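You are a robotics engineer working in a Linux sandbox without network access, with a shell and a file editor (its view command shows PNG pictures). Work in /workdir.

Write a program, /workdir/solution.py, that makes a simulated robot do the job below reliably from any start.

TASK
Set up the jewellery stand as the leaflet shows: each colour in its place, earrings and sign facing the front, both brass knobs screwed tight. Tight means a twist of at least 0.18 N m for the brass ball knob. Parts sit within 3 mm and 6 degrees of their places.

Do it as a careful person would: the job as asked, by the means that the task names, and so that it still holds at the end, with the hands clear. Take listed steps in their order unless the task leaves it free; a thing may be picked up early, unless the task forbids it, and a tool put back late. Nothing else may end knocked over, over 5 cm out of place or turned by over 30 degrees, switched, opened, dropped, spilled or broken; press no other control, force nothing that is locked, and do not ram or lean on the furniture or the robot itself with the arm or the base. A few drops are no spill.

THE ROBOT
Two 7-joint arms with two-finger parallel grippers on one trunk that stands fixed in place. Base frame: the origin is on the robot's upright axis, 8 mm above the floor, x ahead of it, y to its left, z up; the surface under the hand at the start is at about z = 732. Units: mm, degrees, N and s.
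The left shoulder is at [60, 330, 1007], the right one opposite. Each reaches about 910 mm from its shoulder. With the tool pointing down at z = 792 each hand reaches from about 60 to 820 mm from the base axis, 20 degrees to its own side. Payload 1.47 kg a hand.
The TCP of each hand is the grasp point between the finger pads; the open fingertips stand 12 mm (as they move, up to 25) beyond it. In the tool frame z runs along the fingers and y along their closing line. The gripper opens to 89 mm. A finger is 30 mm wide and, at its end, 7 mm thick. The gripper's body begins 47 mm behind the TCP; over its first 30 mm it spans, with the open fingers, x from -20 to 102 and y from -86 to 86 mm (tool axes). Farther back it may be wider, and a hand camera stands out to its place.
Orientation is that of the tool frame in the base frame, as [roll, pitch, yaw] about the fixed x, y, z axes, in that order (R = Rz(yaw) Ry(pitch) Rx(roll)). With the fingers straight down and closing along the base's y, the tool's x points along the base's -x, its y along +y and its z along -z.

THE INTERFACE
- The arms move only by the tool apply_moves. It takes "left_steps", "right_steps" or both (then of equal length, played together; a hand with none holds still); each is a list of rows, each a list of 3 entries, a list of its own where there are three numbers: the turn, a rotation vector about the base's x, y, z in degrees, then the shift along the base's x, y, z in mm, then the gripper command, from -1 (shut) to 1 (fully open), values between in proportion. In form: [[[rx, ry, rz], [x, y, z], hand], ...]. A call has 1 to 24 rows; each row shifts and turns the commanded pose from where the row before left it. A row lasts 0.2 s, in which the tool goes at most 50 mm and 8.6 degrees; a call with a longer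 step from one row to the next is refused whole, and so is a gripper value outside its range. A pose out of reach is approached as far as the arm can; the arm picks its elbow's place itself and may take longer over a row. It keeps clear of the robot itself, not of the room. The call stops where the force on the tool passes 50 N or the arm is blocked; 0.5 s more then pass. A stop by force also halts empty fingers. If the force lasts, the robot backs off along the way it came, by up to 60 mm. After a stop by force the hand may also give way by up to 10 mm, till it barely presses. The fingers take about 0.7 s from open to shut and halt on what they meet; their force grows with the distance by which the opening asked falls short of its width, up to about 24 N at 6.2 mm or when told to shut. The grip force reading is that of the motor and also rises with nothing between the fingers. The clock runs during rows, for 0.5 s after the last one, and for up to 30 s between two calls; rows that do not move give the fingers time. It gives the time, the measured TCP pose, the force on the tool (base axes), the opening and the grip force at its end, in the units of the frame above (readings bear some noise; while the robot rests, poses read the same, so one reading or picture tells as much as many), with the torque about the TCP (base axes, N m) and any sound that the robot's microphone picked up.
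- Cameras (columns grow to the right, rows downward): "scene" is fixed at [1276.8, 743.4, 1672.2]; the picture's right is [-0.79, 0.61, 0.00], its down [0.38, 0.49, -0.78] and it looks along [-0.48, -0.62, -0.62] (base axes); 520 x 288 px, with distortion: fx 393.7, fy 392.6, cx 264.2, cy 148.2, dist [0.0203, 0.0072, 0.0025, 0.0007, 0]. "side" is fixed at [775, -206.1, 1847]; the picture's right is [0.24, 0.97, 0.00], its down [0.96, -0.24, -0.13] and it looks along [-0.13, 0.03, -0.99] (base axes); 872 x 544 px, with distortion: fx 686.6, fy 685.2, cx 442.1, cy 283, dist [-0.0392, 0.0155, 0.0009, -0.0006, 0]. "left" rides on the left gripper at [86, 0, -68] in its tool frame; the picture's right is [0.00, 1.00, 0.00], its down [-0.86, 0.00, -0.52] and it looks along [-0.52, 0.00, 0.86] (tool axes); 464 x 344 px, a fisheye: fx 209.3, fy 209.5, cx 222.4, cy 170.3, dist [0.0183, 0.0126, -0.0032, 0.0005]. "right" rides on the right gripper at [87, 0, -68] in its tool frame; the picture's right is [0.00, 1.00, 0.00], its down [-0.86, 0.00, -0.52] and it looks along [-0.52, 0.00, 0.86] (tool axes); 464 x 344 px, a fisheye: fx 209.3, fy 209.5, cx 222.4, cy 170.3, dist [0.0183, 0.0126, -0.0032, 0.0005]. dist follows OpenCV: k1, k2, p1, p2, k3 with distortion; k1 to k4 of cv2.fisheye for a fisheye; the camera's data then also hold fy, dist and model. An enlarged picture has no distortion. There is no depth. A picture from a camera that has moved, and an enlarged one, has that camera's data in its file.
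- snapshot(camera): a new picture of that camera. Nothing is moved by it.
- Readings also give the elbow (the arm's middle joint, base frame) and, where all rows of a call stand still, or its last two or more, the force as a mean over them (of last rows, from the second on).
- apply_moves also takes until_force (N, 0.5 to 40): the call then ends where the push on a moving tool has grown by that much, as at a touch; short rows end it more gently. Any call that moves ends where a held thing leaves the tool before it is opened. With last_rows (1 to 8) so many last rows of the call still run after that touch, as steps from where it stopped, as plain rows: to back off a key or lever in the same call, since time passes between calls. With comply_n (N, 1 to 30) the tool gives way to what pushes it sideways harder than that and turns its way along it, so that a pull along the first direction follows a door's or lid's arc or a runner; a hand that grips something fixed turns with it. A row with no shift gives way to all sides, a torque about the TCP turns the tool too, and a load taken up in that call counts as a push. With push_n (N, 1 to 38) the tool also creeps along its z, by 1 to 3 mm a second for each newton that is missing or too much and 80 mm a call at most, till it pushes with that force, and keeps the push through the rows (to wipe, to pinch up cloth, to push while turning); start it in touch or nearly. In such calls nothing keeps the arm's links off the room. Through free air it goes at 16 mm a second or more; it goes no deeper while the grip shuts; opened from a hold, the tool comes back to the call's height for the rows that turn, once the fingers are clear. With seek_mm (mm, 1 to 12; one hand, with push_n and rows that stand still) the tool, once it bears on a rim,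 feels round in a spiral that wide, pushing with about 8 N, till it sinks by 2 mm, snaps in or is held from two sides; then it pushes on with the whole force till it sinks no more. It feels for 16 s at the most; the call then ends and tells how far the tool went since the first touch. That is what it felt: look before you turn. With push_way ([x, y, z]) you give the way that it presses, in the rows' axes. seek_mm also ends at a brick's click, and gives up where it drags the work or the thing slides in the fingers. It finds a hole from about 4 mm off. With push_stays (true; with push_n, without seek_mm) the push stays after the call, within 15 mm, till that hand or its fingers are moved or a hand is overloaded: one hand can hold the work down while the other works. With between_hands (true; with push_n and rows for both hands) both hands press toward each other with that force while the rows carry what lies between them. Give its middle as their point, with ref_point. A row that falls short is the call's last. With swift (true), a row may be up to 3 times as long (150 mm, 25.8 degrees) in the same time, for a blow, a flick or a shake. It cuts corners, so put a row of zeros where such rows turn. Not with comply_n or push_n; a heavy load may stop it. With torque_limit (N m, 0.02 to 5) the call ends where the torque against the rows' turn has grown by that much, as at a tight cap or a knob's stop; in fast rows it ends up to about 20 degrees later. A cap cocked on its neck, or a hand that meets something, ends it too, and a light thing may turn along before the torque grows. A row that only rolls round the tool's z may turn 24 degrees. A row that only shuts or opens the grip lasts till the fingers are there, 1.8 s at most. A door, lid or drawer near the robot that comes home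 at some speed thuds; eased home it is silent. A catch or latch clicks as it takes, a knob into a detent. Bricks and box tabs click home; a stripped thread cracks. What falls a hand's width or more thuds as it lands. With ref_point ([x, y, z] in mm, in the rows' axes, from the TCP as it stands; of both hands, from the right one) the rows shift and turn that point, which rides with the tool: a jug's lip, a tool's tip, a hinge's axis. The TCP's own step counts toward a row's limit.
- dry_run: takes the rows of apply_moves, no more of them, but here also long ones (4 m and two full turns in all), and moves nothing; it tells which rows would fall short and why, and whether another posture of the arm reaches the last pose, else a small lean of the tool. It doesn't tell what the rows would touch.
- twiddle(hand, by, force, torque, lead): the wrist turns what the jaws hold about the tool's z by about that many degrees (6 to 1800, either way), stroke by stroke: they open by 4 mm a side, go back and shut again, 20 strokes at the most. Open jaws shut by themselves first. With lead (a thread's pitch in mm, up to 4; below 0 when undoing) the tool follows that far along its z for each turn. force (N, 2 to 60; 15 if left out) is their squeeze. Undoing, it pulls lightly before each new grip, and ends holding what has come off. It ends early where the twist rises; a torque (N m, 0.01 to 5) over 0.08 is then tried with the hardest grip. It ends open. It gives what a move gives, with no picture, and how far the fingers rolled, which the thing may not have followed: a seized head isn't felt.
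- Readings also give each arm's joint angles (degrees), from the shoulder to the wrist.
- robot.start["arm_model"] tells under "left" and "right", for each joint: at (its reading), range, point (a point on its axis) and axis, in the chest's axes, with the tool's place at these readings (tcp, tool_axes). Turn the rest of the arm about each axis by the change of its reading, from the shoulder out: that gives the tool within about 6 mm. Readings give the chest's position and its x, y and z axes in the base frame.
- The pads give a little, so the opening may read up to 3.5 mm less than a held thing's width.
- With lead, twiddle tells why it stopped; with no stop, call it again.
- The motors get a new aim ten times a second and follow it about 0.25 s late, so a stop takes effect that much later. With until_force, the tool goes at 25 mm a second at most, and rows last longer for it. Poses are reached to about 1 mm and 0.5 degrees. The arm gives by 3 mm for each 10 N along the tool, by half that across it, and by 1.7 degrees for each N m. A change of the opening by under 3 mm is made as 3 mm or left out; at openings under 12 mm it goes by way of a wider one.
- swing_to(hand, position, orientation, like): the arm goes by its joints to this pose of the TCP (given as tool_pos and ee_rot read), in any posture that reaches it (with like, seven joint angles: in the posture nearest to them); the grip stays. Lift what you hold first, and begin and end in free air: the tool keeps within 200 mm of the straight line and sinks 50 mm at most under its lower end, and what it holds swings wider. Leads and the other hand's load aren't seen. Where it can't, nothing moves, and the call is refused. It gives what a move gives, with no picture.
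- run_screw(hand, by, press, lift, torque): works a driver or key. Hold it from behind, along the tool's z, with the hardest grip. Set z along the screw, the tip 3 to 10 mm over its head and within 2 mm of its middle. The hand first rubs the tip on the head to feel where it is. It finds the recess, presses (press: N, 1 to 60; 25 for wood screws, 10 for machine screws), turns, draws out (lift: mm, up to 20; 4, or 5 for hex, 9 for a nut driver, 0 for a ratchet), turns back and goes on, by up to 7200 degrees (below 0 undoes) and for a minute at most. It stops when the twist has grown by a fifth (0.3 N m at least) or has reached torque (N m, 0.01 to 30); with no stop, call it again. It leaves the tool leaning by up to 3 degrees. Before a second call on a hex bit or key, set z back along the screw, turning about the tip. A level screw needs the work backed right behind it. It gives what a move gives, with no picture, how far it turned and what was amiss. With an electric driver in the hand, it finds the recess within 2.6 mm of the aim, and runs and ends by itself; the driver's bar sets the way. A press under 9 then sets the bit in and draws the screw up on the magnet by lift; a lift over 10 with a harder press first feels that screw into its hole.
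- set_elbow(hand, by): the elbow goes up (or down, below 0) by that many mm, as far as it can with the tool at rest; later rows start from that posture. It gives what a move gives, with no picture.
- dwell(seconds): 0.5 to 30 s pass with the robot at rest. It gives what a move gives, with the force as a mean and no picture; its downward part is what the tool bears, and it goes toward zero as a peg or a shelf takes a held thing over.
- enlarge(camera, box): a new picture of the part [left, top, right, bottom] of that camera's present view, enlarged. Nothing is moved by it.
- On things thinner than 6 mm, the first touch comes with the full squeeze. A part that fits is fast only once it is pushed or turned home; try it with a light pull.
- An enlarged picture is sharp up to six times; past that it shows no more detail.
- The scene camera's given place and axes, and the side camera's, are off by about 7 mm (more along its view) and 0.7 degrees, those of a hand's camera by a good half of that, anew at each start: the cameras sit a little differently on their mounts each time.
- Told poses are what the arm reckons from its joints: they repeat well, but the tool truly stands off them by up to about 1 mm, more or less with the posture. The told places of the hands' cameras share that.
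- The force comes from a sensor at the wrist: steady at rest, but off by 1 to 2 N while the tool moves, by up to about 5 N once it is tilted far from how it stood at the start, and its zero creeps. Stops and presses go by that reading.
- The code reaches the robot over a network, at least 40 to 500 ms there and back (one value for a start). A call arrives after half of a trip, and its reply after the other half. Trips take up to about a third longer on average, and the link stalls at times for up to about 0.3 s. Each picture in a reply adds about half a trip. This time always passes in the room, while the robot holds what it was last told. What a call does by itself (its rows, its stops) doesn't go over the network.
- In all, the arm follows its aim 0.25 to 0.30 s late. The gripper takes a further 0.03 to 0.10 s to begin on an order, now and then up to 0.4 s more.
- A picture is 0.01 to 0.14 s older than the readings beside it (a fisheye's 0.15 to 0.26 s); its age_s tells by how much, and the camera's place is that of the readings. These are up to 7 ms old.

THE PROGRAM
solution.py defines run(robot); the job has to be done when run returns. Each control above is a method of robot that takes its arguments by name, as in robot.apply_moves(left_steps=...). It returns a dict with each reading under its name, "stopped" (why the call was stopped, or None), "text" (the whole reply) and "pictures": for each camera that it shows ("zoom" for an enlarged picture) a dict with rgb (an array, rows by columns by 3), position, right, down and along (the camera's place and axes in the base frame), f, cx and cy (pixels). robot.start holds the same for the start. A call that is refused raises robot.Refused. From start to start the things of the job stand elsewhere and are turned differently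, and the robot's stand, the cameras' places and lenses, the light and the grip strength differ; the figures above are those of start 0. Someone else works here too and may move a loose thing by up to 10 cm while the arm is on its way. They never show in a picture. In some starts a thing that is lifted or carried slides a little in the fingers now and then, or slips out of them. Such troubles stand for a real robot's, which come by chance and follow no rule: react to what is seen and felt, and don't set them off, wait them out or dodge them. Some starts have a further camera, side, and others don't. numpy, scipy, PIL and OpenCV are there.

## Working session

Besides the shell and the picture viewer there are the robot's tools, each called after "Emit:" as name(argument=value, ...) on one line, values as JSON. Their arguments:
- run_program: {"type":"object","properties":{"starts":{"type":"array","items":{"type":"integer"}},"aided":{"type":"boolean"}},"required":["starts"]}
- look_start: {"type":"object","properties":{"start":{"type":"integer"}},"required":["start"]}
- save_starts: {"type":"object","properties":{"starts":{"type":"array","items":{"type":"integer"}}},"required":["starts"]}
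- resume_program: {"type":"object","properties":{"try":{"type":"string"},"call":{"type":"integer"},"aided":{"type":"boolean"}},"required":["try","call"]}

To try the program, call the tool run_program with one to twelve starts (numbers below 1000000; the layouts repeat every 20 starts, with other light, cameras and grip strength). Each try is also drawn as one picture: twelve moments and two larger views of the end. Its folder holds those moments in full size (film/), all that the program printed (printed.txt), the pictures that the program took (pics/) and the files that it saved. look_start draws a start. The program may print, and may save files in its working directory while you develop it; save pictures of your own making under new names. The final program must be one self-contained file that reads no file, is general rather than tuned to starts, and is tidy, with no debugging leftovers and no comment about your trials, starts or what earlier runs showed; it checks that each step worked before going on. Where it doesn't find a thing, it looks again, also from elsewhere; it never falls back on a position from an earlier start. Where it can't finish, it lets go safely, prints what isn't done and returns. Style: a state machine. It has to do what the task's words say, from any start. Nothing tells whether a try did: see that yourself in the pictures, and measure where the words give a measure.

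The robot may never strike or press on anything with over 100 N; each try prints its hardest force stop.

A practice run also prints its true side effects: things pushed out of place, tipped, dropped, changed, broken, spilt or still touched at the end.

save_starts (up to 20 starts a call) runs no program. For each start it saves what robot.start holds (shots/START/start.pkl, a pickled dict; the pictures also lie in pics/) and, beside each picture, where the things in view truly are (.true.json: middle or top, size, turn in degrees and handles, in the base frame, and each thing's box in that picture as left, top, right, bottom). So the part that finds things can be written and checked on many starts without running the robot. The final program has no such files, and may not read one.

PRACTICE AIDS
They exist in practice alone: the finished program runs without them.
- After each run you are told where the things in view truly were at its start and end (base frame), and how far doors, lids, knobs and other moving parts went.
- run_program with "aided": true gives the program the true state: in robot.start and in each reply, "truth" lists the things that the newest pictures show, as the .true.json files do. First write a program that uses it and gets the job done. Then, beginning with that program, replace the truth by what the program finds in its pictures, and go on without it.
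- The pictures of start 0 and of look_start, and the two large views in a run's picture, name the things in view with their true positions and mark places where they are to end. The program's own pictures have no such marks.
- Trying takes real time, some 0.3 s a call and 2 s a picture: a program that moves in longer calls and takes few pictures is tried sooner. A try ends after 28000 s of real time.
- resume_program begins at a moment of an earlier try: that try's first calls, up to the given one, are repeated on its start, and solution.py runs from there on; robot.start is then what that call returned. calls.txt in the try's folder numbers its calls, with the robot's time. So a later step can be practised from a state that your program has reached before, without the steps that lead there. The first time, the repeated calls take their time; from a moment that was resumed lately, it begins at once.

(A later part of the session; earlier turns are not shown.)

```bash
cd /workdir && cat src/45_hand.py src/55_look.py
```

```text
# ---------------------------------------------------------------------------
# The hands: moving, gripping and looking
# ---------------------------------------------------------------------------

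ROWS_PER_CALL, SETTLING_ROWS = 24, 3
HIGH = 1130.0


class Setback(Exception):
    """A step has not worked out; the job goes on from a fresh look."""


def pointing_down(point, azimuth, lean=0.0):
    """A tool pose with the camera's side toward the azimuth, and the fingers leaning that way."""
    return shift(*point) @ turn(azimuth * Z) @ turn(-lean * Y) @ turn(180 * X)


def straight(start, end, step=30.0):
    """The poses on a straight line, without the first, at most step mm apart."""
    count = int(max(norm(end[:3, 3] - start[:3, 3]) / step, norm(turn_between(start, end)) / 6)) + 1
    return [blend(start, end, share) for share in np.arange(1, count + 1) / count]


class Link:
    """The robot, with its latest readings."""

    def __init__(self, robot):
        self.robot, self.readings = robot, dict(robot.start)

    def call(self, name, **arguments):
        try:
            reply = getattr(self.robot, name)(**arguments)
        except self.robot.Refused as refusal:
            raise Setback(f"{name} was refused: {refusal}") from refusal
        self.readings.update(reply)
        return reply


class Hand:
    def __init__(self, link, scene, side):
        self.link, self.scene, self.side, self.sign = link, scene, side, 1 if side == "left" else -1
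        self.arm = Arm(link.readings, side)
        shot = link.readings["pictures"].get(side) or link.call("snapshot", camera=side)["pictures"][side]
        self.camera = Camera(shot, self.tool)
        self.rest = pointing_down([400, 600 * self.sign, HIGH - 60], 30 * self.sign, 5)
        self.other = None
        self.aim, self.command = self.tool, 1.0
        self.held, self.grip, self.width = None, None, 0.0

    def reading(self, name):
        return np.array(self.link.readings[f"{self.side}_{name}"], float)

    @property
    def tool(self):
        pose = shift(*self.reading("tool_pos"))
        pose[:3, :3] = Rotation.from_euler("xyz", self.reading("ee_rot"), degrees=True).as_matrix()
        return pose

    @property
    def opening(self):
        return float(np.clip(self.reading("grip_width"), 0, OPEN))

    @property
    def weight(self):
        return -self.reading("force")[2]

    def call(self, name, **arguments):
        reply = self.link.call(name, **arguments)
        if self.held:
            self.held.pose = self.tool @ self.grip
        if name not in ("snapshot", "enlarge"):
            self.aim = self.tool
        return reply

    def move(self, path, **options):
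        """Go through a list of poses, one in each row. Returns why the robot stopped short, or None."""
        rows = [[turn_between(a, b).tolist(), (b - a)[:3, 3].tolist(), self.command]
                for a, b in zip([self.aim, *path], path)]
        for first in range(0, len(rows), ROWS_PER_CALL):
            steps = {f"{self.side}_steps": rows[first:first + ROWS_PER_CALL]}
            stopped = self.call("apply_moves", **steps, **options)["stopped"]
            if self.held and (self.opening < 0.4 * self.width or "left the tool" in (stopped or "")):
                lost, self.held = self.held, None
                lost.pose = shift(z=-self.scene.gap_below(lost.shape, lost.pose)) @ lost.pose
                raise Setback(f"the {lost} has slipped out of the fingers")
            if stopped:
                return stopped
        if "push_n" not in options and norm((path[-1] - self.tool)[:3, 3]) < 2:
            self.aim = blend(path[-1], self.tool, 0.5)  # The joints stick a little, so a reading is only half believed.
        return None

    def go(self, path):
        """Move through free air."""
        stopped = self.move(path)
        if stopped:
            raise Setback(f"the {self.side} arm was stopped: {stopped}")

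    def lower_to(self, tool):
        """Come straight down to a pose, feeling for anything in the way. Returns the height that is left."""
        top = max(0, (self.aim - tool)[2, 3])
        heights = [z for z in (*range(302, 13, -8), 8, 4, 1.5, 0, 0) if z <= top]
        self.move(straight(self.aim, shift(z=heights[0]) @ tool) + [shift(z=z) @ tool for z in heights[1:]], until_force=5)
        return (self.tool - tool)[2, 3]

    def twist(self, axis_point):
        """The torque (N m) with which the fingers turn something clockwise about an upright axis."""
        return self.reading("wrist_torque")[2] + np.cross(self.tool[:3, 3] - axis_point, self.reading("force"))[2] / 1000

    def press(self, depth, force):
        """Sink by about a depth until the tool bears down with a force, giving way to the sides."""
        self.move([self.aim] * min(ROWS_PER_CALL, int(8 + depth / 2.5)), push_n=force, push_way=[0, 0, -1], comply_n=1)

    def slide(self, path, force):
        """Go along a level path while bearing down with a force."""
        self.move(path, push_n=force, push_way=[0, 0, -1])

    def rise(self, height):
        start = self.aim
        self.go([shift(z=min(z, height)) @ start for z in (2, 6, *np.arange(14, height + 12 * SETTLING_ROWS, 12))])

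    def open(self, width):
        """Bring the fingers to an opening; whatever they hold is let go."""
        command = float(np.clip(2 * width / OPEN - 1, -1, 1))
        if abs(command - self.command) > 0.02:
            self.command, self.held = command, None
            self.go([self.aim] * 2)

    def shut(self, width):
        """Shut the fingers. Returns whether they have met something of about that width."""
        self.open(0)
        return max(0.3 * width, width - 4) < self.opening < width + 4

    def steady(self):
        """Keep the fingers so close round a thin part that it comes to rest on its edge between them."""
        self.open(self.width + 1.4)
        self.go([self.aim] * 4)

    def pinch(self, part, width):
        """Take hold of a part. Returns whether that has worked."""
        if self.shut(width):
            grip = inverse(self.tool) @ part.pose
            self.held, self.width = part, self.opening
            self.grip = shift(y=-apply(grip, part.shape.middle * Z)[1]) @ grip
        return self.held is not None

    def regrip(self, picture):
        """Measure how the held part sits in the fingers. Returns whether it has slid."""
        part, tool, solids = self.held, self.tool, self.scene.solids(self.held)

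        def slid(tilt, reach):
            def pose_of(values):
                return tool @ shift(*values[:3]) @ turn(values[3:] + tilt * Y, 15 * Z) @ self.grip

            return pose_of(adjust([(picture, part.shape, pose_of, solids)], [6, 1, 6, 1, 8, 1], reach))

        def support(pose):
            return edge_support(picture, part.shape, pose, solids)[0]

        snug = fit([picture], part.shape, part.pose, solids, 2.5, 0.01, 0.1 if part.kind == "bridge" else 3, 3)
        options = [slid(tilt, reach) for tilt in both_ways((8, 16, 26)) for reach in (4, 10)]
        pose = max([snug, *options], key=lambda option: support(option) + 0.12 * (option is snug))
        moved = norm(apply(pose, part.shape.middle) - part.middle) > 3 or angle(pose[:3, 2], part.pose[:3, 2]) > 4
        part.pose, self.grip = pose, inverse(tool) @ pose
        return moved

    def withdraw(self):
        """Set down whatever the hand holds, let go, and rise clear."""
        if self.held:
            self.lower_to(shift(z=-max(0, self.scene.gap_below(self.held.shape, self.held.pose))) @ self.aim)
        if self.command < -0.9 and self.opening > 1:
            self.open(self.opening + 12)
        self.held = None
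        if self.room(self.tool, self.opening) < 10:
            self.rise(HOVER)

    def room(self, tool, opening, *but):
        """The gap between the scene and the hand, with what it holds, at a pose."""
        gap = self.scene.room(hand_shape(round(opening)), tool, self.held, *but)
        return min(gap, self.scene.room(self.held.shape, tool @ self.grip, self.held)) if self.held else gap

    def passable(self, path, caution):
        """Whether the arm can follow a path and keeps clear of the scene, the more so the greater the caution."""
        postures = self.arm.follow(self.reading("joint angles"), path)
        if postures is None:
            return False
        middles, radii = self.arm.balls(np.vstack([self.reading("joint angles"), postures]))
        gaps = self.scene.room_for_balls(middles, radii, self.held)
        if gaps.min() < min(5.0, gaps[0] - 1):
            return False
        poses = [self.tool, *path]
        ends = [(pose[:3, 3], self.room(pose, self.opening)) for pose in (poses[0], poses[-1])]
        for pose in (pose for a, b in zip(poses, path) for pose in straight(a, b, 14.0)):
            needed = min(9 * caution, *(gap - 1 + 0.15 * caution ** 2 * norm(pose[:3, 3] - end) for end, gap in ends))
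            if self.room(pose, self.opening) < needed:
                return False
        return True

    def routes(self, goal):
        """Paths to a pose, the lowest first: straight up, across as the joints go, and straight down."""
        start = self.tool
        if norm((goal - start)[:3, 3]) < 80 and norm(turn_between(start, goal)) < 25:
            yield straight(start, goal)
        for level in min(start[2, 3], goal[2, 3]) + np.array([0, 20, 45, 75, 110, 150, 200, 260, 330]):
            tops = []
            for end in (start, goal):
                inward = unit((self.arm.shoulder - end[:3, 3]) * [1, 1, 0])
                options = [shift(*(by * inward + max(0, level - end[2, 3]) * Z)) @ end for by in (0, 10, 25, 50, 100, 170)]
                postures, strains = self.arm.postures(options)
                tops.append(postures[np.argmax(strains < np.inf)])
            across = self.arm.forward(np.linspace(*tops, 200))[0]
            length = np.cumsum([max(norm((b - a)[:3, 3]) / (32 if self.held else 42), norm(turn_between(a, b)) / 6.5)
                                for a, b in zip(across, across[1:])])
            steps = np.flatnonzero(np.diff(np.floor(length), prepend=0))
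            yield straight(start, across[0]) + list(across[steps]) + [across[-1]] + straight(across[-1], goal)

    def try_travel(self, goal):
        """Go to a pose if there is a clear path to it. Returns whether there was one."""
        if goal is not self.rest:
            self.other.park()
        for _ in range(2):
            for caution, path in itertools.product((1.0, 0.3), self.routes(goal)):
                if self.passable(path, caution):
                    self.go(path + [goal] * SETTLING_ROWS)
                    return True
            self.call("set_elbow", hand=self.side, by=150)
        return False

    def travel(self, goal):
        if not self.try_travel(goal):
            raise Setback(f"the {self.side} arm finds no clear way")

    def park(self):
        if norm((self.rest - self.tool)[:3, 3]) > 30:
            self.travel(self.rest)

    def unfold(self):
        """From any posture: rise above everything on the table, and swing to the place of rest."""
        self.move(straight(self.tool, shift(z=max(0, HIGH - self.tool[2, 3])) @ self.tool))
        above = shift(z=HIGH - self.rest[2, 3]) @ self.rest
        self.call("swing_to", hand=self.side, position=above[:3, 3].tolist(),
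                  orientation=Rotation.from_matrix(above[:3, :3]).as_euler("xyz", degrees=True).tolist(),
                  like=self.arm.postures(above)[0][0].tolist())

    def snapshot(self):
        return Picture(self.call("snapshot", camera=self.side)["pictures"][self.side], self.camera, self.opening)

    def zoom(self, point, radius):
        """An enlarged picture of what lies within a radius of a point."""
        wide, seen = self.camera.wide, apply(inverse(self.tool @ self.camera.mount), point)
        half = np.clip(wide.shot["f"] * np.arctan(radius / norm(seen)), 24, 0.4 * wide.size.min())
        middle = np.clip(wide.lens(seen), half, wide.size - half)
        reply = self.call("enlarge", camera=self.side, box=[*(middle - half).tolist(), *(middle + half).tolist()])
        return Picture(reply["pictures"]["zoom"], self.camera, self.opening)

    def viewpoints(self, point, distance, earlier=(), *but):
        """Poses from which the camera sees a point from another side than the earlier pictures, the best first."""
        azimuth = heading(point - self.arm.shoulder)
        sides = np.array([turn(bearing * Z)[:3, :3] @ turn(slant * Y)[:3, 2]
                          for slant in (8, 20, 32, 45) for bearing in range(0, 360, 30)])
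        targets = point + np.vstack([circle(8, 6, 6), [[0, 0, 6]]])
        tools, costs = [], []
        for side in sides:
            eye = point + distance * side
            hidden = np.any([shape.hides(apply(inverse(pose), targets), apply(inverse(pose), eye))
                             for shape, pose in self.scene.solids(*but)], axis=0).mean()
            cost = (8 * hidden + abs(angle(side, Z) - 24) / 15
                    + sum(max(0, 32 - angle(side, picture.eye - point)) / 5 for picture in earlier))
            for twist, lean in itertools.product((-70, -35, 0, 35, 70), (0, 15, 30, 45)):
                tool = pointing_down(eye, azimuth + twist, lean) @ shift(*-self.camera.mount[:3, 3])
                off_centre = angle((tool @ self.camera.mount)[:3, :3] @ [0, -0.15, 1], -side)
                if off_centre < 24:
                    tools.append(tool)
                    costs.append(cost + (off_centre / 18) ** 2 + norm(turn_between(self.tool, tool)) / 150)
        postures, strains = self.arm.postures(tools)
        costs = np.where(self.scene.room_for_balls(*self.arm.balls(postures)) > 25, costs + strains, np.inf)
        for index in np.argsort(costs)[:np.isfinite(costs).sum()]:
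            if tools[index][2, 3] > self.scene.table + 90 and self.room(tools[index], OPEN) >= 12:
                yield tools[index]
# ---------------------------------------------------------------------------
# Looking round
# ---------------------------------------------------------------------------


class Lookout:
    """Takes the hand cameras to where they can see, and keeps the scene up to date."""

    def __init__(self, scene, hands):
        self.scene, self.hands = scene, hands

    def nearest_hands(self, point):
        return sorted(self.hands, key=lambda hand: norm(point - hand.arm.shoulder) + 0.2 * norm(point - hand.tool[:3, 3]))

    def view(self, point, radius, earlier=(), *but):
        """A picture of the surroundings of a point, from another side than the earlier ones."""
        for hand, farther in itertools.product(self.nearest_hands(point), (0, 80)):
            if any(map(hand.try_travel, itertools.islice(
                    hand.viewpoints(point, max(230, 1.7 * radius) + farther, earlier, *but), 0, 30, 10))):
                hand.open(OPEN)
                return hand.zoom(point, radius)
        raise Setback("no camera gets a view of the place")

    def views(self, point, radius, count, *but):
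        pictures = []
        for _ in range(count):
            pictures.append(self.view(point, radius, pictures, *but))
        return pictures

    def finger_views(self, hand):
        """Pictures of the hand's own fingers, which also tell roughly where its camera sits."""
        views = []
        for opening in (44, OPEN):
            hand.open(opening)
            hand.call("dwell", seconds=0.5)
            views.append(hand.zoom(hand.tool[:3, 3], 0.8 * opening))
        sights = [(view, finger_shape(view.opening), lambda by, tool=view.tool: tool @ shift(*by), None) for view in views]
        hand.camera.mount = shift(*-adjust(sights, [5, 5, 5], 10)) @ hand.camera.mount
        return views

    def find_furniture(self, pictures):
        """Find the plinth, the trays and the leaflet. Returns whether all of them were found."""
        scene = self.scene
        for thing in scene.fixed.values():
            thing.pose = None
        score, scene.plinth.pose = scene.find_fixed(scene.plinth, pictures, [680, 0], 320, range(0, 360, 4))
        if score < LIKELY:
            return False
        scene.table, yaws = scene.plinth.pose[2, 3], heading(scene.row[:3, 0]) + np.arange(-40, 41, 4)
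        for tray, side in zip(scene.boards[1:], (-1, 1)):
            score, tray.pose = scene.find_fixed(tray, pictures, apply(scene.row, 350 * side * Y), 140, yaws)
            tray.pose[2, 3] = scene.table
            if score < 0.7 * LIKELY:
                return False
        score, scene.leaflet.pose = scene.find_leaflet(pictures)
        return score > 0.7 * LIKELY

    def survey(self):
        """Find everything on the table, and calibrate the cameras on the way."""
        scene, overviews, fingers = self.scene, [], []
        for x, y in ((620, 300), (600, 200), (560, 400)):
            for hand in self.hands:
                hand.go(straight(hand.tool, pointing_down([x, y * hand.sign, 1095], -10 * hand.sign, 20)))
                fingers += self.finger_views(hand)
                overviews.append(hand.snapshot())
                hand.go(straight(hand.tool, hand.tool @ turn(-90 * hand.sign * Z)))
                overviews.append(hand.snapshot())
                hand.go(straight(hand.tool, hand.rest))
            if self.find_furniture(overviews):
                break
        else:
            raise Setback("the plinth, its trays and the leaflet were not all found")
        close = {board.kind: self.views(board.middle - 20 * X, 215, 2) for board in scene.boards[::-1]}
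        scene.calibrate([hand.camera for hand in self.hands], sum(close.values(), overviews), fingers)
        scene.leaflet.pose = scene.find_leaflet(overviews)[1]
        for picture in overviews:
            scene.balance_colours(picture)
        for part in scene.parts:
            part.pose = None
        for part in sorted(scene.parts, key=lambda part: (part.colour == "grey", -part.shape.radius)):
            tray = scene.tray_of(part.kind)
            score, pose = max(scene.find(part, close[tray.kind], tray.middle, 250),
                              scene.find_seated(part, close["plinth"], scene.plinth.middle, 170), key=lambda found: found[0])
            if score > FAINT:
                part.pose = scene.tidied(part, pose)

    def locate(self, part):
        """Measure the pose of a part from nearby. Returns whether it is about where it was thought to be."""
        scene = self.scene
        pictures = self.views(part.middle, part.shape.radius + 30, 2, part)
        score, pose = scene.find(part, pictures, part.middle, 25)
        if score < 0.9 * LIKELY:
            return False
        part.pose = scene.tidied(part, pose)
        if scene.turned_round(part, pictures):
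            part.pose = part.pose @ turn(180 * Z)
        return True

    def search(self, part):
        """Look for a part round where it was last seen, and then all over the table."""
        scene = self.scene
        last = scene.tray_of(part.kind).middle if part.pose is None else part.middle
        last[2] = scene.table + TRAY_TOP
        patches = apply(scene.row, list(itertools.product((-70, 130), range(-480, 481, 240), [TRAY_TOP])))
        for middle in [last, *sorted(patches, key=lambda patch: norm(patch - last))]:
            part.pose = None
            score, part.pose = scene.find(part, self.views(middle, 170, 2), middle, 150)
            if score > FAINT and self.locate(part):
                return
        part.pose = None
        raise Setback(f"the {part} is nowhere to be seen")
```

```bash
cd /workdir && cat src/50_plan.py src/40_arm.py
```

```text
# ---------------------------------------------------------------------------
# Planning: which hand takes a part how, and where it is set down on the way
# ---------------------------------------------------------------------------

LEAST_ROOM = 0.9
HOVER = 45.0

# How parts are pinched: the part's tilt as in RESTS, the height of the pinched spot along its z, the
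# closing axis, the width, how far the fingers reach down past that spot, and a cost.
PINCHES = {
    "post": [(0, 74, Y, 14, 14, 0), (90, 58, Y, 14, 5.5, 1)],
    "bridge": [(0, 7, X, 42, 5.6, 0)],
    "knob": [(0, 8.5, Y, KNOB_WIDTH, 6, 0), (0, 22, Y, 16, 4.5, 3), (100, 6.3, Y, KNOB_WIDTH, 8, 1)],
    "cone": [(0, 16, Y, 25, 5.5, 0), (0, 32, Y, 14, 6, 5), (106, 14.5, Y, 25, 9, 1)],
    "ring": [(0, 5.5, Y, 23, 4.2, 0), (50, 4, Y, 23, 5, 1), (90, 4, Y, 23, 6, 1)],
    "card": [(0, 58, X, 2.4, 8, 0), (0, 61, X, 2.4, 5, 0.5)],
    "pad": [(0, 12, Y, 39.6, 5.5, 0), (90, 8, Y, 39.6, 4, 1), (180, 6, Y, 39.6, 6, 1)],
    "sign": [(0, 44, X, 3, 10, 0), (0, 42, Y, 58, 10, 4)],
}
# How far from the middle of the pads the pinched spot may be.
ASIDES = {"bridge": (8, 16), "card": (8, 16), "pad": (9, 17, 24), "sign": (9, 18)}

# The tilts from which a part falls onto its base when it is let go.
RIGHTING = {"cone": (18, 28, 36), "knob": (15, 30), "ring": (15, 30, 45), "pad": (20, 40, 55)}


@dataclass(eq=False)
class Grasp:
    pose: np.ndarray
    width: float
    cost: float = 0.0
    plain: bool = False
    axial: bool = False


@dataclass(eq=False)
class Station:
    """A place for a part: the pose in which it comes to rest, and those in which it may be taken or let go."""

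    pose: np.ndarray
    variants: list
    seat: bool = False
    goal: bool = False


@dataclass
class Reach:
    """A way to reach a station: which of its variants, as seen from its pose, and how far the fingers open."""

    cost: float
    station: Station
    variant: np.ndarray
    opening: float


@dataclass
class Move:
    """A hand's move with a part, which it carries or, with its fingertips on top, drags."""

    hand: Hand
    grasp: Grasp
    pick: Reach
    put: Reach
    drags: bool = False

    @property
    def cost(self):
        return self.grasp.cost + self.pick.cost + self.put.cost


@functools.lru_cache(maxsize=None)
def grasps(kind):
    """The poses of the tool in a part's frame: at several leans, with the part at the pads' middle or sides."""
    result, leans = [], both_ways(range(7, 50, 6 if kind in ("card", "pad", "sign") else 10))
    for tilt, height, across, width, below, cost in PINCHES[kind]:
        sides, tip = (0, 180) if tilt or SYMMETRY[kind] == 360 else (0,), finger_tip(width)
        pad = np.array(list(itertools.product(np.arange(-14.5, 15), [width / 2 - 0.6], tip - np.arange(0.5, 38))))
        for side, lean, aside in itertools.product(sides, leans, both_ways(ASIDES.get(kind, (5, 9.5)))):
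            sine, cosine = np.sin(np.radians(lean)), np.cos(np.radians(lean))
            depth = (below - 12.7 * abs(sine) - aside * sine - 3 * (1 - cosine)) / cosine
            tool = pointing_down([0, 0, 0], heading(across) - 90 + side, lean) @ shift(-aside, 0, depth - tip)
            tool = shift(z=height) @ turn(-tilt * Y) @ tool
            if SYMMETRY[kind]:
                area = (SHAPES[kind].distance(apply(tool, pad)) < 0).sum()
                firm, frailty = area > 24, 50 / max(area, 1) + 1.2 * abs(aside) / SHAPES[kind].radius
            else:
                firm, frailty = depth > (2.5 if tilt else 0.8), 0.06 * abs(aside) + 1.5 * max(0, 1 - depth * cosine / below)
            if firm:
                result.append(Grasp(tool, width, cost + frailty, not cost, not (lean or aside)))
    return result


class Planner:
    """Finds the next move of a part. It shuns the pairs of hand and grasp that have failed before."""

    def __init__(self, scene, hands, part, failed=()):
        self.scene, self.hands, self.part, self.kind, self.failed = scene, hands, part, part.kind, failed
        seats = scene.tray_seats(part.kind) + scene.places(part.kind)
        self.source = self.station(part.pose, step=6, seat=any(norm((seat - part.pose)[:3, 3]) < 6 for seat in seats))
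        self.candidates = functools.lru_cache(maxsize=None)(self.within_reach)
        self.reach = functools.lru_cache(maxsize=None)(self.best_reach)

    def station(self, pose, cost=0.0, step=15, **flags):
        return Station(pose, [(turn(yaw * Z), cost) for yaw in range(0, 360, SYMMETRY[self.kind] or step)], **flags)

    def righting(self, pose):
        """A station at which the part may also be let go tilted, to fall onto its base."""
        station, base = self.station(pose), self.part.shape.corners[0]
        for yaw, tilt, spin in itertools.product(range(0, 360, SYMMETRY[self.kind] or 30), RIGHTING[self.kind],
                                                 range(0, 360, SYMMETRY[self.kind] or 360)):
            tilted = turn(yaw * Z) @ turn(tilt * Y, base[:, 2].min() / 2 * Z) @ turn(spin * Z)
            lift = base[:, 2].min() - apply(tilted, base if self.kind == "cone" else self.part.shape.cloud)[:, 2].min()
            station.variants += [(shift(z=lift + fall) @ tilted, (tilt / 25) ** 2 + fall / 3) for fall in (1, 4, 8)]
        return station

    def free_seats(self):
        """Stations at the empty seats in the part's tray and on the stand."""
        scene, kind, stations = self.scene, self.kind, []
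        sockets = np.array([seat[:2, 3] for seat in scene.tray_seats("post")])
        on_stand = {"bridge": [], "knob": [], "card": scene.places("card") + scene.places("sign")}.get(kind)
        for cost, seats in ((1 + 3 * (kind == "card"), scene.tray_seats(kind)),
                            (0, [p for p in scene.places(kind) if scene.borne(kind, p)] if on_stand is None else on_stand)):
            for seat in seats:
                if not scene.in_the_way(self.part, way_into(kind, seat)):
                    wide = kind == "cone" and norm(sockets - seat[:2, 3]).min() < 1
                    stations.append(self.righting(seat) if wide else self.station(seat, cost, seat=True))
        return stations

    def clear_spots(self):
        """Poses on the table, the trays and the plinth with level, bare ground all round."""
        scene, radius = self.scene, self.part.shape.radius + 3
        marks = np.vstack([apply(board.pose, np.vstack([board.shape.points, board.shape.skin])) for board in scene.boards])
        for x, y in itertools.product((-200, -160, -120, -72, -28, 18, 60), range(-560, 561, 40)):
            point = apply(scene.row, [x, y, 0])
            point[2] = scene.ground(point[None])[0]
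            if norm((marks - point)[:, :2]).min() > radius and all(
                    thing.shape.distance(apply(inverse(thing.pose), point + np.outer([10, 50, 90], Z))).min() > radius + 18
                    for thing in scene.known(self.part, *scene.boards)):
                yield shift(*point) @ turn(heading(scene.row[:3, 0]) * Z)

    def nearest_first(self, stations, *ends):
        return sorted(stations, key=lambda s: sum(norm((s.pose - end.pose)[:3, 3]) ** 1.2 for end in (self.source, *ends)))

    def standing_spots(self):
        lying = tilt_of(self.source.pose) > 15 and self.kind in RIGHTING
        return [self.righting(pose) if lying else self.station(pose) for pose in self.clear_spots()]

    def lying_spots(self):
        """Stations at which the part lies on its side, pointing in various directions."""
        shape, spots = self.part.shape, self.nearest_first(map(self.station, self.clear_spots()))
        lying = centred(shape, turn(RESTS[self.kind][1][0] * Y), np.zeros(3))
        lying = shift(z=-apply(lying, shape.cloud)[:, 2].min()) @ lying
        return [self.station(spot.pose @ turn(yaw * Z) @ lying) for spot in spots[:40:5] for yaw in range(0, 360, 45)]

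    def within_reach(self, station, hand, usable=None):
        """For each grasp: the variants of a station that the arm can reach, with their costs, the cheapest first."""
        usable = usable or [grasp for grasp in grasps(self.kind)
                            if not (station.goal and self.kind == "knob" and grasp.width < KNOB_WIDTH)]
        variants, extras = map(np.array, zip(*station.variants))
        tools = station.pose @ variants[None] @ np.array([grasp.pose for grasp in usable])[:, None]
        leans = np.degrees(np.arccos(np.clip(-tools[..., 2, 2], -1, 1)))
        stretches = norm(tools[..., :3, 3] - 247 * tools[..., :3, 2] - hand.arm.shoulder)
        which = np.argwhere((leans < 62) & (stretches < LONGEST_STRETCH + 80) & (np.abs(tools[..., 2, 1]) < 0.55))
        result = {}
        if len(which):
            tools, leans = tools[tuple(which.T)], leans[tuple(which.T)]
            postures, strains = hand.arm.postures(tools)
            gaps = self.scene.room_for_balls(*hand.arm.balls(postures), self.part)
            costs = strains + (leans / 30) ** 2 + extras[which[:, 1]] + np.maximum(25 - gaps, 0) / 6
            costs[gaps < 6] = np.inf
            for index in np.argsort(costs)[:np.isfinite(costs).sum()]:
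                result.setdefault(usable[which[index, 0]], []).append((costs[index], variants[which[index, 1]]))
        return result

    def best_reach(self, station, hand, grasp, usable=None):
        """The cheapest way to reach a station with a grasp that leaves room for the hand, or None."""
        best = None
        for cost, variant in self.candidates(station, hand, usable).get(grasp, []):
            if best and best.cost <= cost:
                break
            tool = station.pose @ variant @ grasp.pose
            for margin in (6, 10, 16):
                opening = max(13, round(grasp.width + margin))
                if self.scene.room(hand_shape(opening), tool, self.part, most=2) < LEAST_ROOM:
                    break
                gap = min(self.scene.room(hand_shape(opening), shift(z=z) @ tool, self.part, most=7) for z in (6, 25, HOVER))
                if gap < LEAST_ROOM or hand.arm.postures(shift(z=HOVER) @ tool)[1][0] == np.inf:
                    break
                total = cost + (16 - margin) / 10 + 4 * (1 - gap / 7) ** 2
                if not best or total < best.cost:
                    best = Reach(total, station, variant, opening)
        return best

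    def carry(self, source, target):
        """The cheapest single carry from one station to another, or None."""
        best, least = None, np.inf
        for hand in self.hands:
            picks = self.candidates(source, hand, None)
            puts = self.candidates(target, hand, None) if picks else {}
            bounds = [(g.cost + picks[g][0][0] + puts[g][0][0], g) for g in picks if g in puts]
            for bound, grasp in sorted(bounds, key=lambda entry: entry[0]):
                if least <= bound:
                    break
                pick = self.reach(source, hand, grasp)
                put = pick and self.reach(target, hand, grasp)
                if put:
                    move = Move(hand, grasp, pick, put)
                    cost = move.cost + sum(2 for other, tried in self.failed
                                           if other is hand and norm(turn_between(tried.pose, grasp.pose)) < 8)
                    if cost < least:
                        best, least = move, cost
        return best

    def first_carry(self, place):
        """The first carry of the shortest way to the part's place, or None."""
        source, goal = self.source, self.station(place, seat=True, goal=True)
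        if not any(self.reach(source, hand, grasp) for hand in self.hands for grasp in self.candidates(source, hand, None)):
            return None
        direct = self.carry(source, goal)
        if direct and direct.cost < 10:
            return direct
        ways, onward = [(direct.cost - 6, direct)] if direct else [], []
        waypoints = [station for station in self.free_seats() if norm((station.pose - place)[:3, 3]) > 10]
        waypoints += self.standing_spots() if self.kind in STANDING else []
        waypoints = [station for station in self.nearest_first(waypoints, goal)
                     if norm((station.pose - source.pose)[:3, 3]) > 10 or tilt_of(source.pose) > 15]
        for station in waypoints:
            last = self.carry(self.station(station.pose), goal)
            first = last and self.carry(source, station)
            onward += [station] if last else []
            ways += [(first.cost + last.cost, first)] if first else []
            if len(ways) >= 5 or (len(onward) >= 12 and tilt_of(source.pose) > 45):
                break
        if not ways:
            for station in self.lying_spots() if tilt_of(source.pose) > 45 else waypoints:
                first = self.carry(source, station)
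                seconds = (self.carry(station, later) for later in onward[:6] if first)
                ways += [(first.cost + second.cost, first) for second in itertools.islice(filter(None, seconds), 2)]
                if len(ways) >= 8:
                    break
        return min(ways, key=lambda way: way[0])[1] if ways else None

    def carry_aside(self, solids):
        """A carry that takes the part well away from some (shape, pose) pairs and from the plinth, or None."""
        plinth, moves = self.scene.plinth, []
        for station in self.nearest_first(self.free_seats()) + self.nearest_first(self.standing_spots()):
            solid = self.part.shape, station.pose
            if gap_between(solid, (plinth.shape, plinth.pose), 65) >= 65 \
                    and all(gap_between(solid, other, 32) >= 32 for other in solids):
                moves += filter(None, [self.carry(self.source, station)])
            if len(moves) >= 6:
                break
        return min(moves, key=lambda move: move.cost - 3 * move.put.station.seat, default=None)

    def put_down(self, hand, station):
        """A way to a station, or else to any free one, with the part as it now sits in the hand; or None."""
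        grasp = Grasp(inverse(hand.grip), hand.width)
        others = self.free_seats() + (self.standing_spots() if self.kind in STANDING else [])
        return next(filter(None, (self.best_reach(one, hand, grasp, (grasp,))
                                  for one in [station, *self.nearest_first(others)])), None)

    def laid_level(self, pose):
        """The pose let down onto the ground, or None if the part might tip or catch on an edge there."""
        shape, steps = self.part.shape, np.linspace(-1, 1, 41)
        half = np.abs(pose[2, :3]) < 0.7
        grid = np.array(list(itertools.product(*[steps if level else [0] for level in half])))
        heights = self.scene.ground(apply(pose, shape.middle + grid * (shape.half_size + 4)))
        bearing = grid[heights == heights.max()][:, half]
        drop = apply(pose, shape.cloud)[:, 2].min() - heights.max()
        if drop < -2 or max(*bearing.min(0), *-bearing.max(0)) > -0.25:
            return None
        return shift(z=-drop) @ pose

    def drag(self, place):
        """A move that drags the part toward the robot until it can be taken, or None."""
        scene, part, drags = self.scene, self.part, []
        middle, top = part.middle, apply(part.pose, part.shape.cloud)[:, 2].max()
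        if self.kind in ("knob", "cone") or abs(scene.gap_below(part.shape, part.pose)) > 2:
            return None
        hand = min(self.hands, key=lambda one: norm(middle - one.arm.shoulder))
        axes = [X] if self.kind == "bridge" else np.eye(3)
        azimuth = heading(max((sign * part.pose[:3, :3] @ axis for axis in axes for sign in (1, -1)),
                              key=lambda way: way[:2] @ (middle - hand.arm.shoulder)[:2]))
        opening, outward = round(min(60, 0.8 * part.shape.radius)), turn(azimuth * Z)[:3, 0]
        tips = apply(shift(z=-finger_tip(opening)), hand_shape(opening).corners[0]) * [1, 0, 1]
        for lean in range(0, 60, 4):
            tool = pointing_down([*middle[:2], top], azimuth, lean)
            tool = tool @ shift(*-tips[apply(tool, tips)[:, 2].argmin()]) @ shift(z=-finger_tip(opening))
            if (hand.arm.postures([tool, shift(z=HOVER) @ tool])[1] < np.inf).all():
                break
        else:
            return None
        touch = Grasp(inverse(part.pose) @ tool, opening)
        for pull, yaw in itertools.product(range(18, 190, 12), both_ways((10, 20))):
            end = self.laid_level(shift(*-pull * outward) @ turn(yaw * Z, middle) @ part.pose)
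            if end is None or np.radians(abs(yaw)) * part.shape.radius > 0.6 * pull:
                continue
            blockers = scene.in_the_way(part, way_along(part.pose, end))
            cleared = scene.without(part, *blockers)
            postures, strains = hand.arm.postures(end @ touch.pose)
            if strains[0] == np.inf or cleared.room_for_balls(*hand.arm.balls(postures))[0] < 10 \
                    or any(cleared.room(hand_shape(opening), pose) < 1 for pose in straight(tool, end @ touch.pose, 15)):
                continue
            short = Planner(cleared, self.hands, Thing(part.kind, part.colour, shift(*6 * outward) @ end))
            if short.carry(short.source, short.station(place) if self.kind == "bridge" else short.source):
                cost = (pull + abs(yaw)) / 40 + len(blockers)
                drags.append(Move(hand, touch, Reach(0, self.source, np.eye(4), opening),
                                  Reach(cost, self.station(end), np.eye(4), opening), True))
            if len(drags) >= 10:
                break
        return min(drags, key=lambda move: move.cost, default=None)

    def stroke(self, place):
        """The hand, the grasp and the run of yaws with which a knob at its place is screwed on fastest."""
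        yaws, options = np.arange(0, -720, -7.5), []
        for hand, grasp in itertools.product(self.hands, [grasp for grasp in grasps(self.kind) if grasp.plain]):
            tools = [place @ turn(yaw * Z) @ grasp.pose for yaw in yaws[:48]]
            postures, strains = hand.arm.postures(tools)
            free = (strains < np.inf) & (self.scene.room_for_balls(*hand.arm.balls(postures), self.part) > 12)
            for index in np.flatnonzero(free):
                free[index] = self.scene.room(hand_shape(grasp.width + 14), tools[index], self.part, most=1) > 0
            run = []
            for index, yaw in enumerate(yaws):
                smooth = abs(postures[index % 48, 6] - postures[index % 48 - 1, 6]) < 30
                run = (run * int(smooth) + [yaw]) * int(free[index % 48])
                options.append((len(run) * (1 + 2 * grasp.axial) - 4 * grasp.cost, hand, grasp, run))
        _, hand, grasp, run = max(options, key=lambda option: option[0])
        if len(run) < 4:
            raise Setback("no hand has room to turn the knob")
        return hand, grasp, run[::3] if grasp.axial else run


def way_into(kind, seat):
    """The poses through which a part comes down into a seat."""
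    return [shift(z=z) @ seat for z in np.arange(0, FITS[kind][1] + 26, 12)]


def way_along(start, end):
    """The poses through which a part is dragged."""
    return straight(shift(z=(end - start)[2, 3]) @ start, end, 15)
# ---------------------------------------------------------------------------
# The arms: where they reach, and how much room they need
# ---------------------------------------------------------------------------

EASY_POSTURE = np.array([0.0, 30, 0, 100, 0, 60, 0])
LONGEST_STRETCH = 641.0


class Arm:
    """The kinematics of an arm. Its methods take and give whole stacks of postures and poses."""

    def __init__(self, start, side):
        model, chest = start["arm_model"][side], shift(*start["chest position"])
        chest[:3, :3] = np.transpose(start["chest axes"])
        self.at, self.range = np.array(model["at"]), np.array(model["range"])
        self.points, self.axes = apply(chest, model["point"]), unit(model["axis"] @ chest[:3, :3].T)
        self.tool = shift(*apply(chest, model["tcp"]))
        self.tool[:3, :3] = Rotation.from_matrix(chest[:3, :3] @ np.transpose(model["tool_axes"])).as_matrix()
        self.shoulder = self.points[1]
        self.crosses = [np.cross(np.eye(3), axis) for axis in self.axes]

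    def forward(self, joints):
        """The tool's poses, and a point and the direction of each joint's axis."""
        angles = np.radians(joints - self.at)[..., None, None]
        rotation, offset, points, axes = np.tile(np.eye(3), (len(joints), 1, 1)), 0, [], []
        for i, cross in enumerate(self.crosses):
            points.append(rotation @ self.points[i] + offset)
            axes.append(rotation @ self.axes[i])
            step = np.sin(angles[:, i]) * cross + (1 - np.cos(angles[:, i])) * (cross @ cross)
            rotation = rotation + rotation @ step
            offset = points[-1] - rotation @ self.points[i]
        tools = np.tile(np.eye(4), (len(joints), 1, 1))
        tools[:, :3, :3], tools[:, :3, 3] = rotation, offset
        return tools @ self.tool, np.stack(points, 1), np.stack(axes, 1)

    def approach(self, joints, tools, rounds, moving=np.ones(7)):
        """The postures that come nearest to the poses by the least motion, and by how far they miss them."""
        for _ in range(rounds + 1):
            reached, points, axes = self.forward(joints)
            turns = Rotation.from_matrix(tools[:, :3, :3] @ reached[:, :3, :3].transpose(0, 2, 1)).as_rotvec()
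            errors = np.c_[(tools - reached)[:, :3, 3] / 1000, turns]
            slopes = np.dstack([np.cross(axes, reached[:, None, :3, 3] - points) / 1000, axes]) * moving[:, None]
            pull = np.linalg.solve(slopes.transpose(0, 2, 1) @ slopes + 2e-5 * np.eye(6), errors[..., None])
            steps = np.degrees(slopes @ pull)[..., 0]
            steps *= np.minimum(1, 25 / np.maximum(np.abs(steps).max(1, keepdims=True), 1e-9))
            joints = np.clip(joints + steps, self.range[:, 0] + 6, self.range[:, 1] - 6)
            joints[:, 3] = np.minimum(joints[:, 3], 152)
        return joints, norm(errors * [1000, 1000, 1000, 200, 200, 200])

    def postures(self, tools):
        """Postures with the elbow up for these poses, and the strain of each: infinite if it is out of reach."""
        tools = np.reshape(tools, (-1, 4, 4))
        joints = np.tile(EASY_POSTURE, (len(tools), 1))
        out = tools[:, :3, 3] - 247 * tools[:, :3, 2] - self.shoulder
        joints[:, 0] = np.degrees(np.arctan2(out[:, 1], out[:, 0])) * np.sign(self.axes[0, 2])
        easy, _, axes = self.forward(joints)
        relative = easy[:, :3, :3].transpose(0, 2, 1) @ tools[:, :3, :3]
        roll = np.arctan2(relative[:, 1, 0] - relative[:, 0, 1], relative[:, 0, 0] + relative[:, 1, 1])
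        joints[:, 6] = np.degrees(roll) * np.sign((axes[:, 6] * easy[:, :3, 2]).sum(1))
        joints, missed = self.approach(joints, tools, 9, np.arange(7) != 2)
        stretch = norm(self.forward(joints)[1][:, 4] - self.shoulder)
        strain = ((np.maximum(stretch - 600, 0) / 30) ** 2 + (joints[:, 6] / 130) ** 2 + (joints[:, 4] / 70) ** 4
                  + (np.maximum(30 - joints[:, 5], 0) / 15) ** 2)
        within = ((missed < 0.5) & (stretch < LONGEST_STRETCH) & (joints[:, 5] > 8)
                  & (np.abs(joints[:, [4, 6]]) < [100, 160]).all(1))
        return joints, np.where(within, strain, np.inf)

    def follow(self, joints, path):
        """The postures that the arm takes along a path of poses, or None if it cannot keep to it."""
        postures = [np.array([joints], float)]
        for tool in path:
            posture, missed = self.approach(postures[-1], tool[None], 2)
            if missed[0] > 1.5:
                return None
            postures.append(posture)
        return np.vstack(postures[1:])

    def balls(self, joints):
        """The middles of balls that cover the arm down to the gripper, for each posture, and their radii."""
        tools, points, axes = self.forward(np.reshape(joints, (-1, 7)))
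        shoulder, upper, elbow, wrist = points[:, 1:5].transpose(1, 0, 2)
        back = unit(axes[:, 4] * ((elbow - wrist) * axes[:, 4]).sum(1, keepdims=True))
        elbow_out, wrist_out = (axes[:, i] * np.sign(self.shoulder[1]) for i in (3, 5))
        sag = 4 * unit(elbow - wrist - 342 * back)
        flange, crown = (tools[:, :3, 3] - behind * tools[:, :3, 2] for behind in (170, 290))
        links = [(shoulder, upper, 48, 12), (elbow - 30 * elbow_out, elbow + 80 * elbow_out, 46, 6),
                 (elbow + 55 * elbow_out, wrist + 200 * back + sag, 42, 9),
                 (elbow + 80 * elbow_out, wrist + 260 * back + 75 * elbow_out, 44, 5),
                 (wrist + 260 * back + sag, wrist + 130 * back + sag, 44, 7), (wrist + 110 * back + sag, wrist, 42, 6),
                 (wrist + 130 * back + 25 * wrist_out, wrist + 30 * back + 70 * wrist_out, 40, 6),
                 (wrist - 20 * wrist_out, wrist + 72 * wrist_out, 41, 5), (crown, flange, 46, 6),
                 (wrist, flange, 44, 5)]
        middles = np.concatenate([np.linspace(a, b, count, axis=1) for a, b, _, count in links], axis=1)
        return middles, np.concatenate([np.full(count, radius) for *_, radius, count in links])
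```

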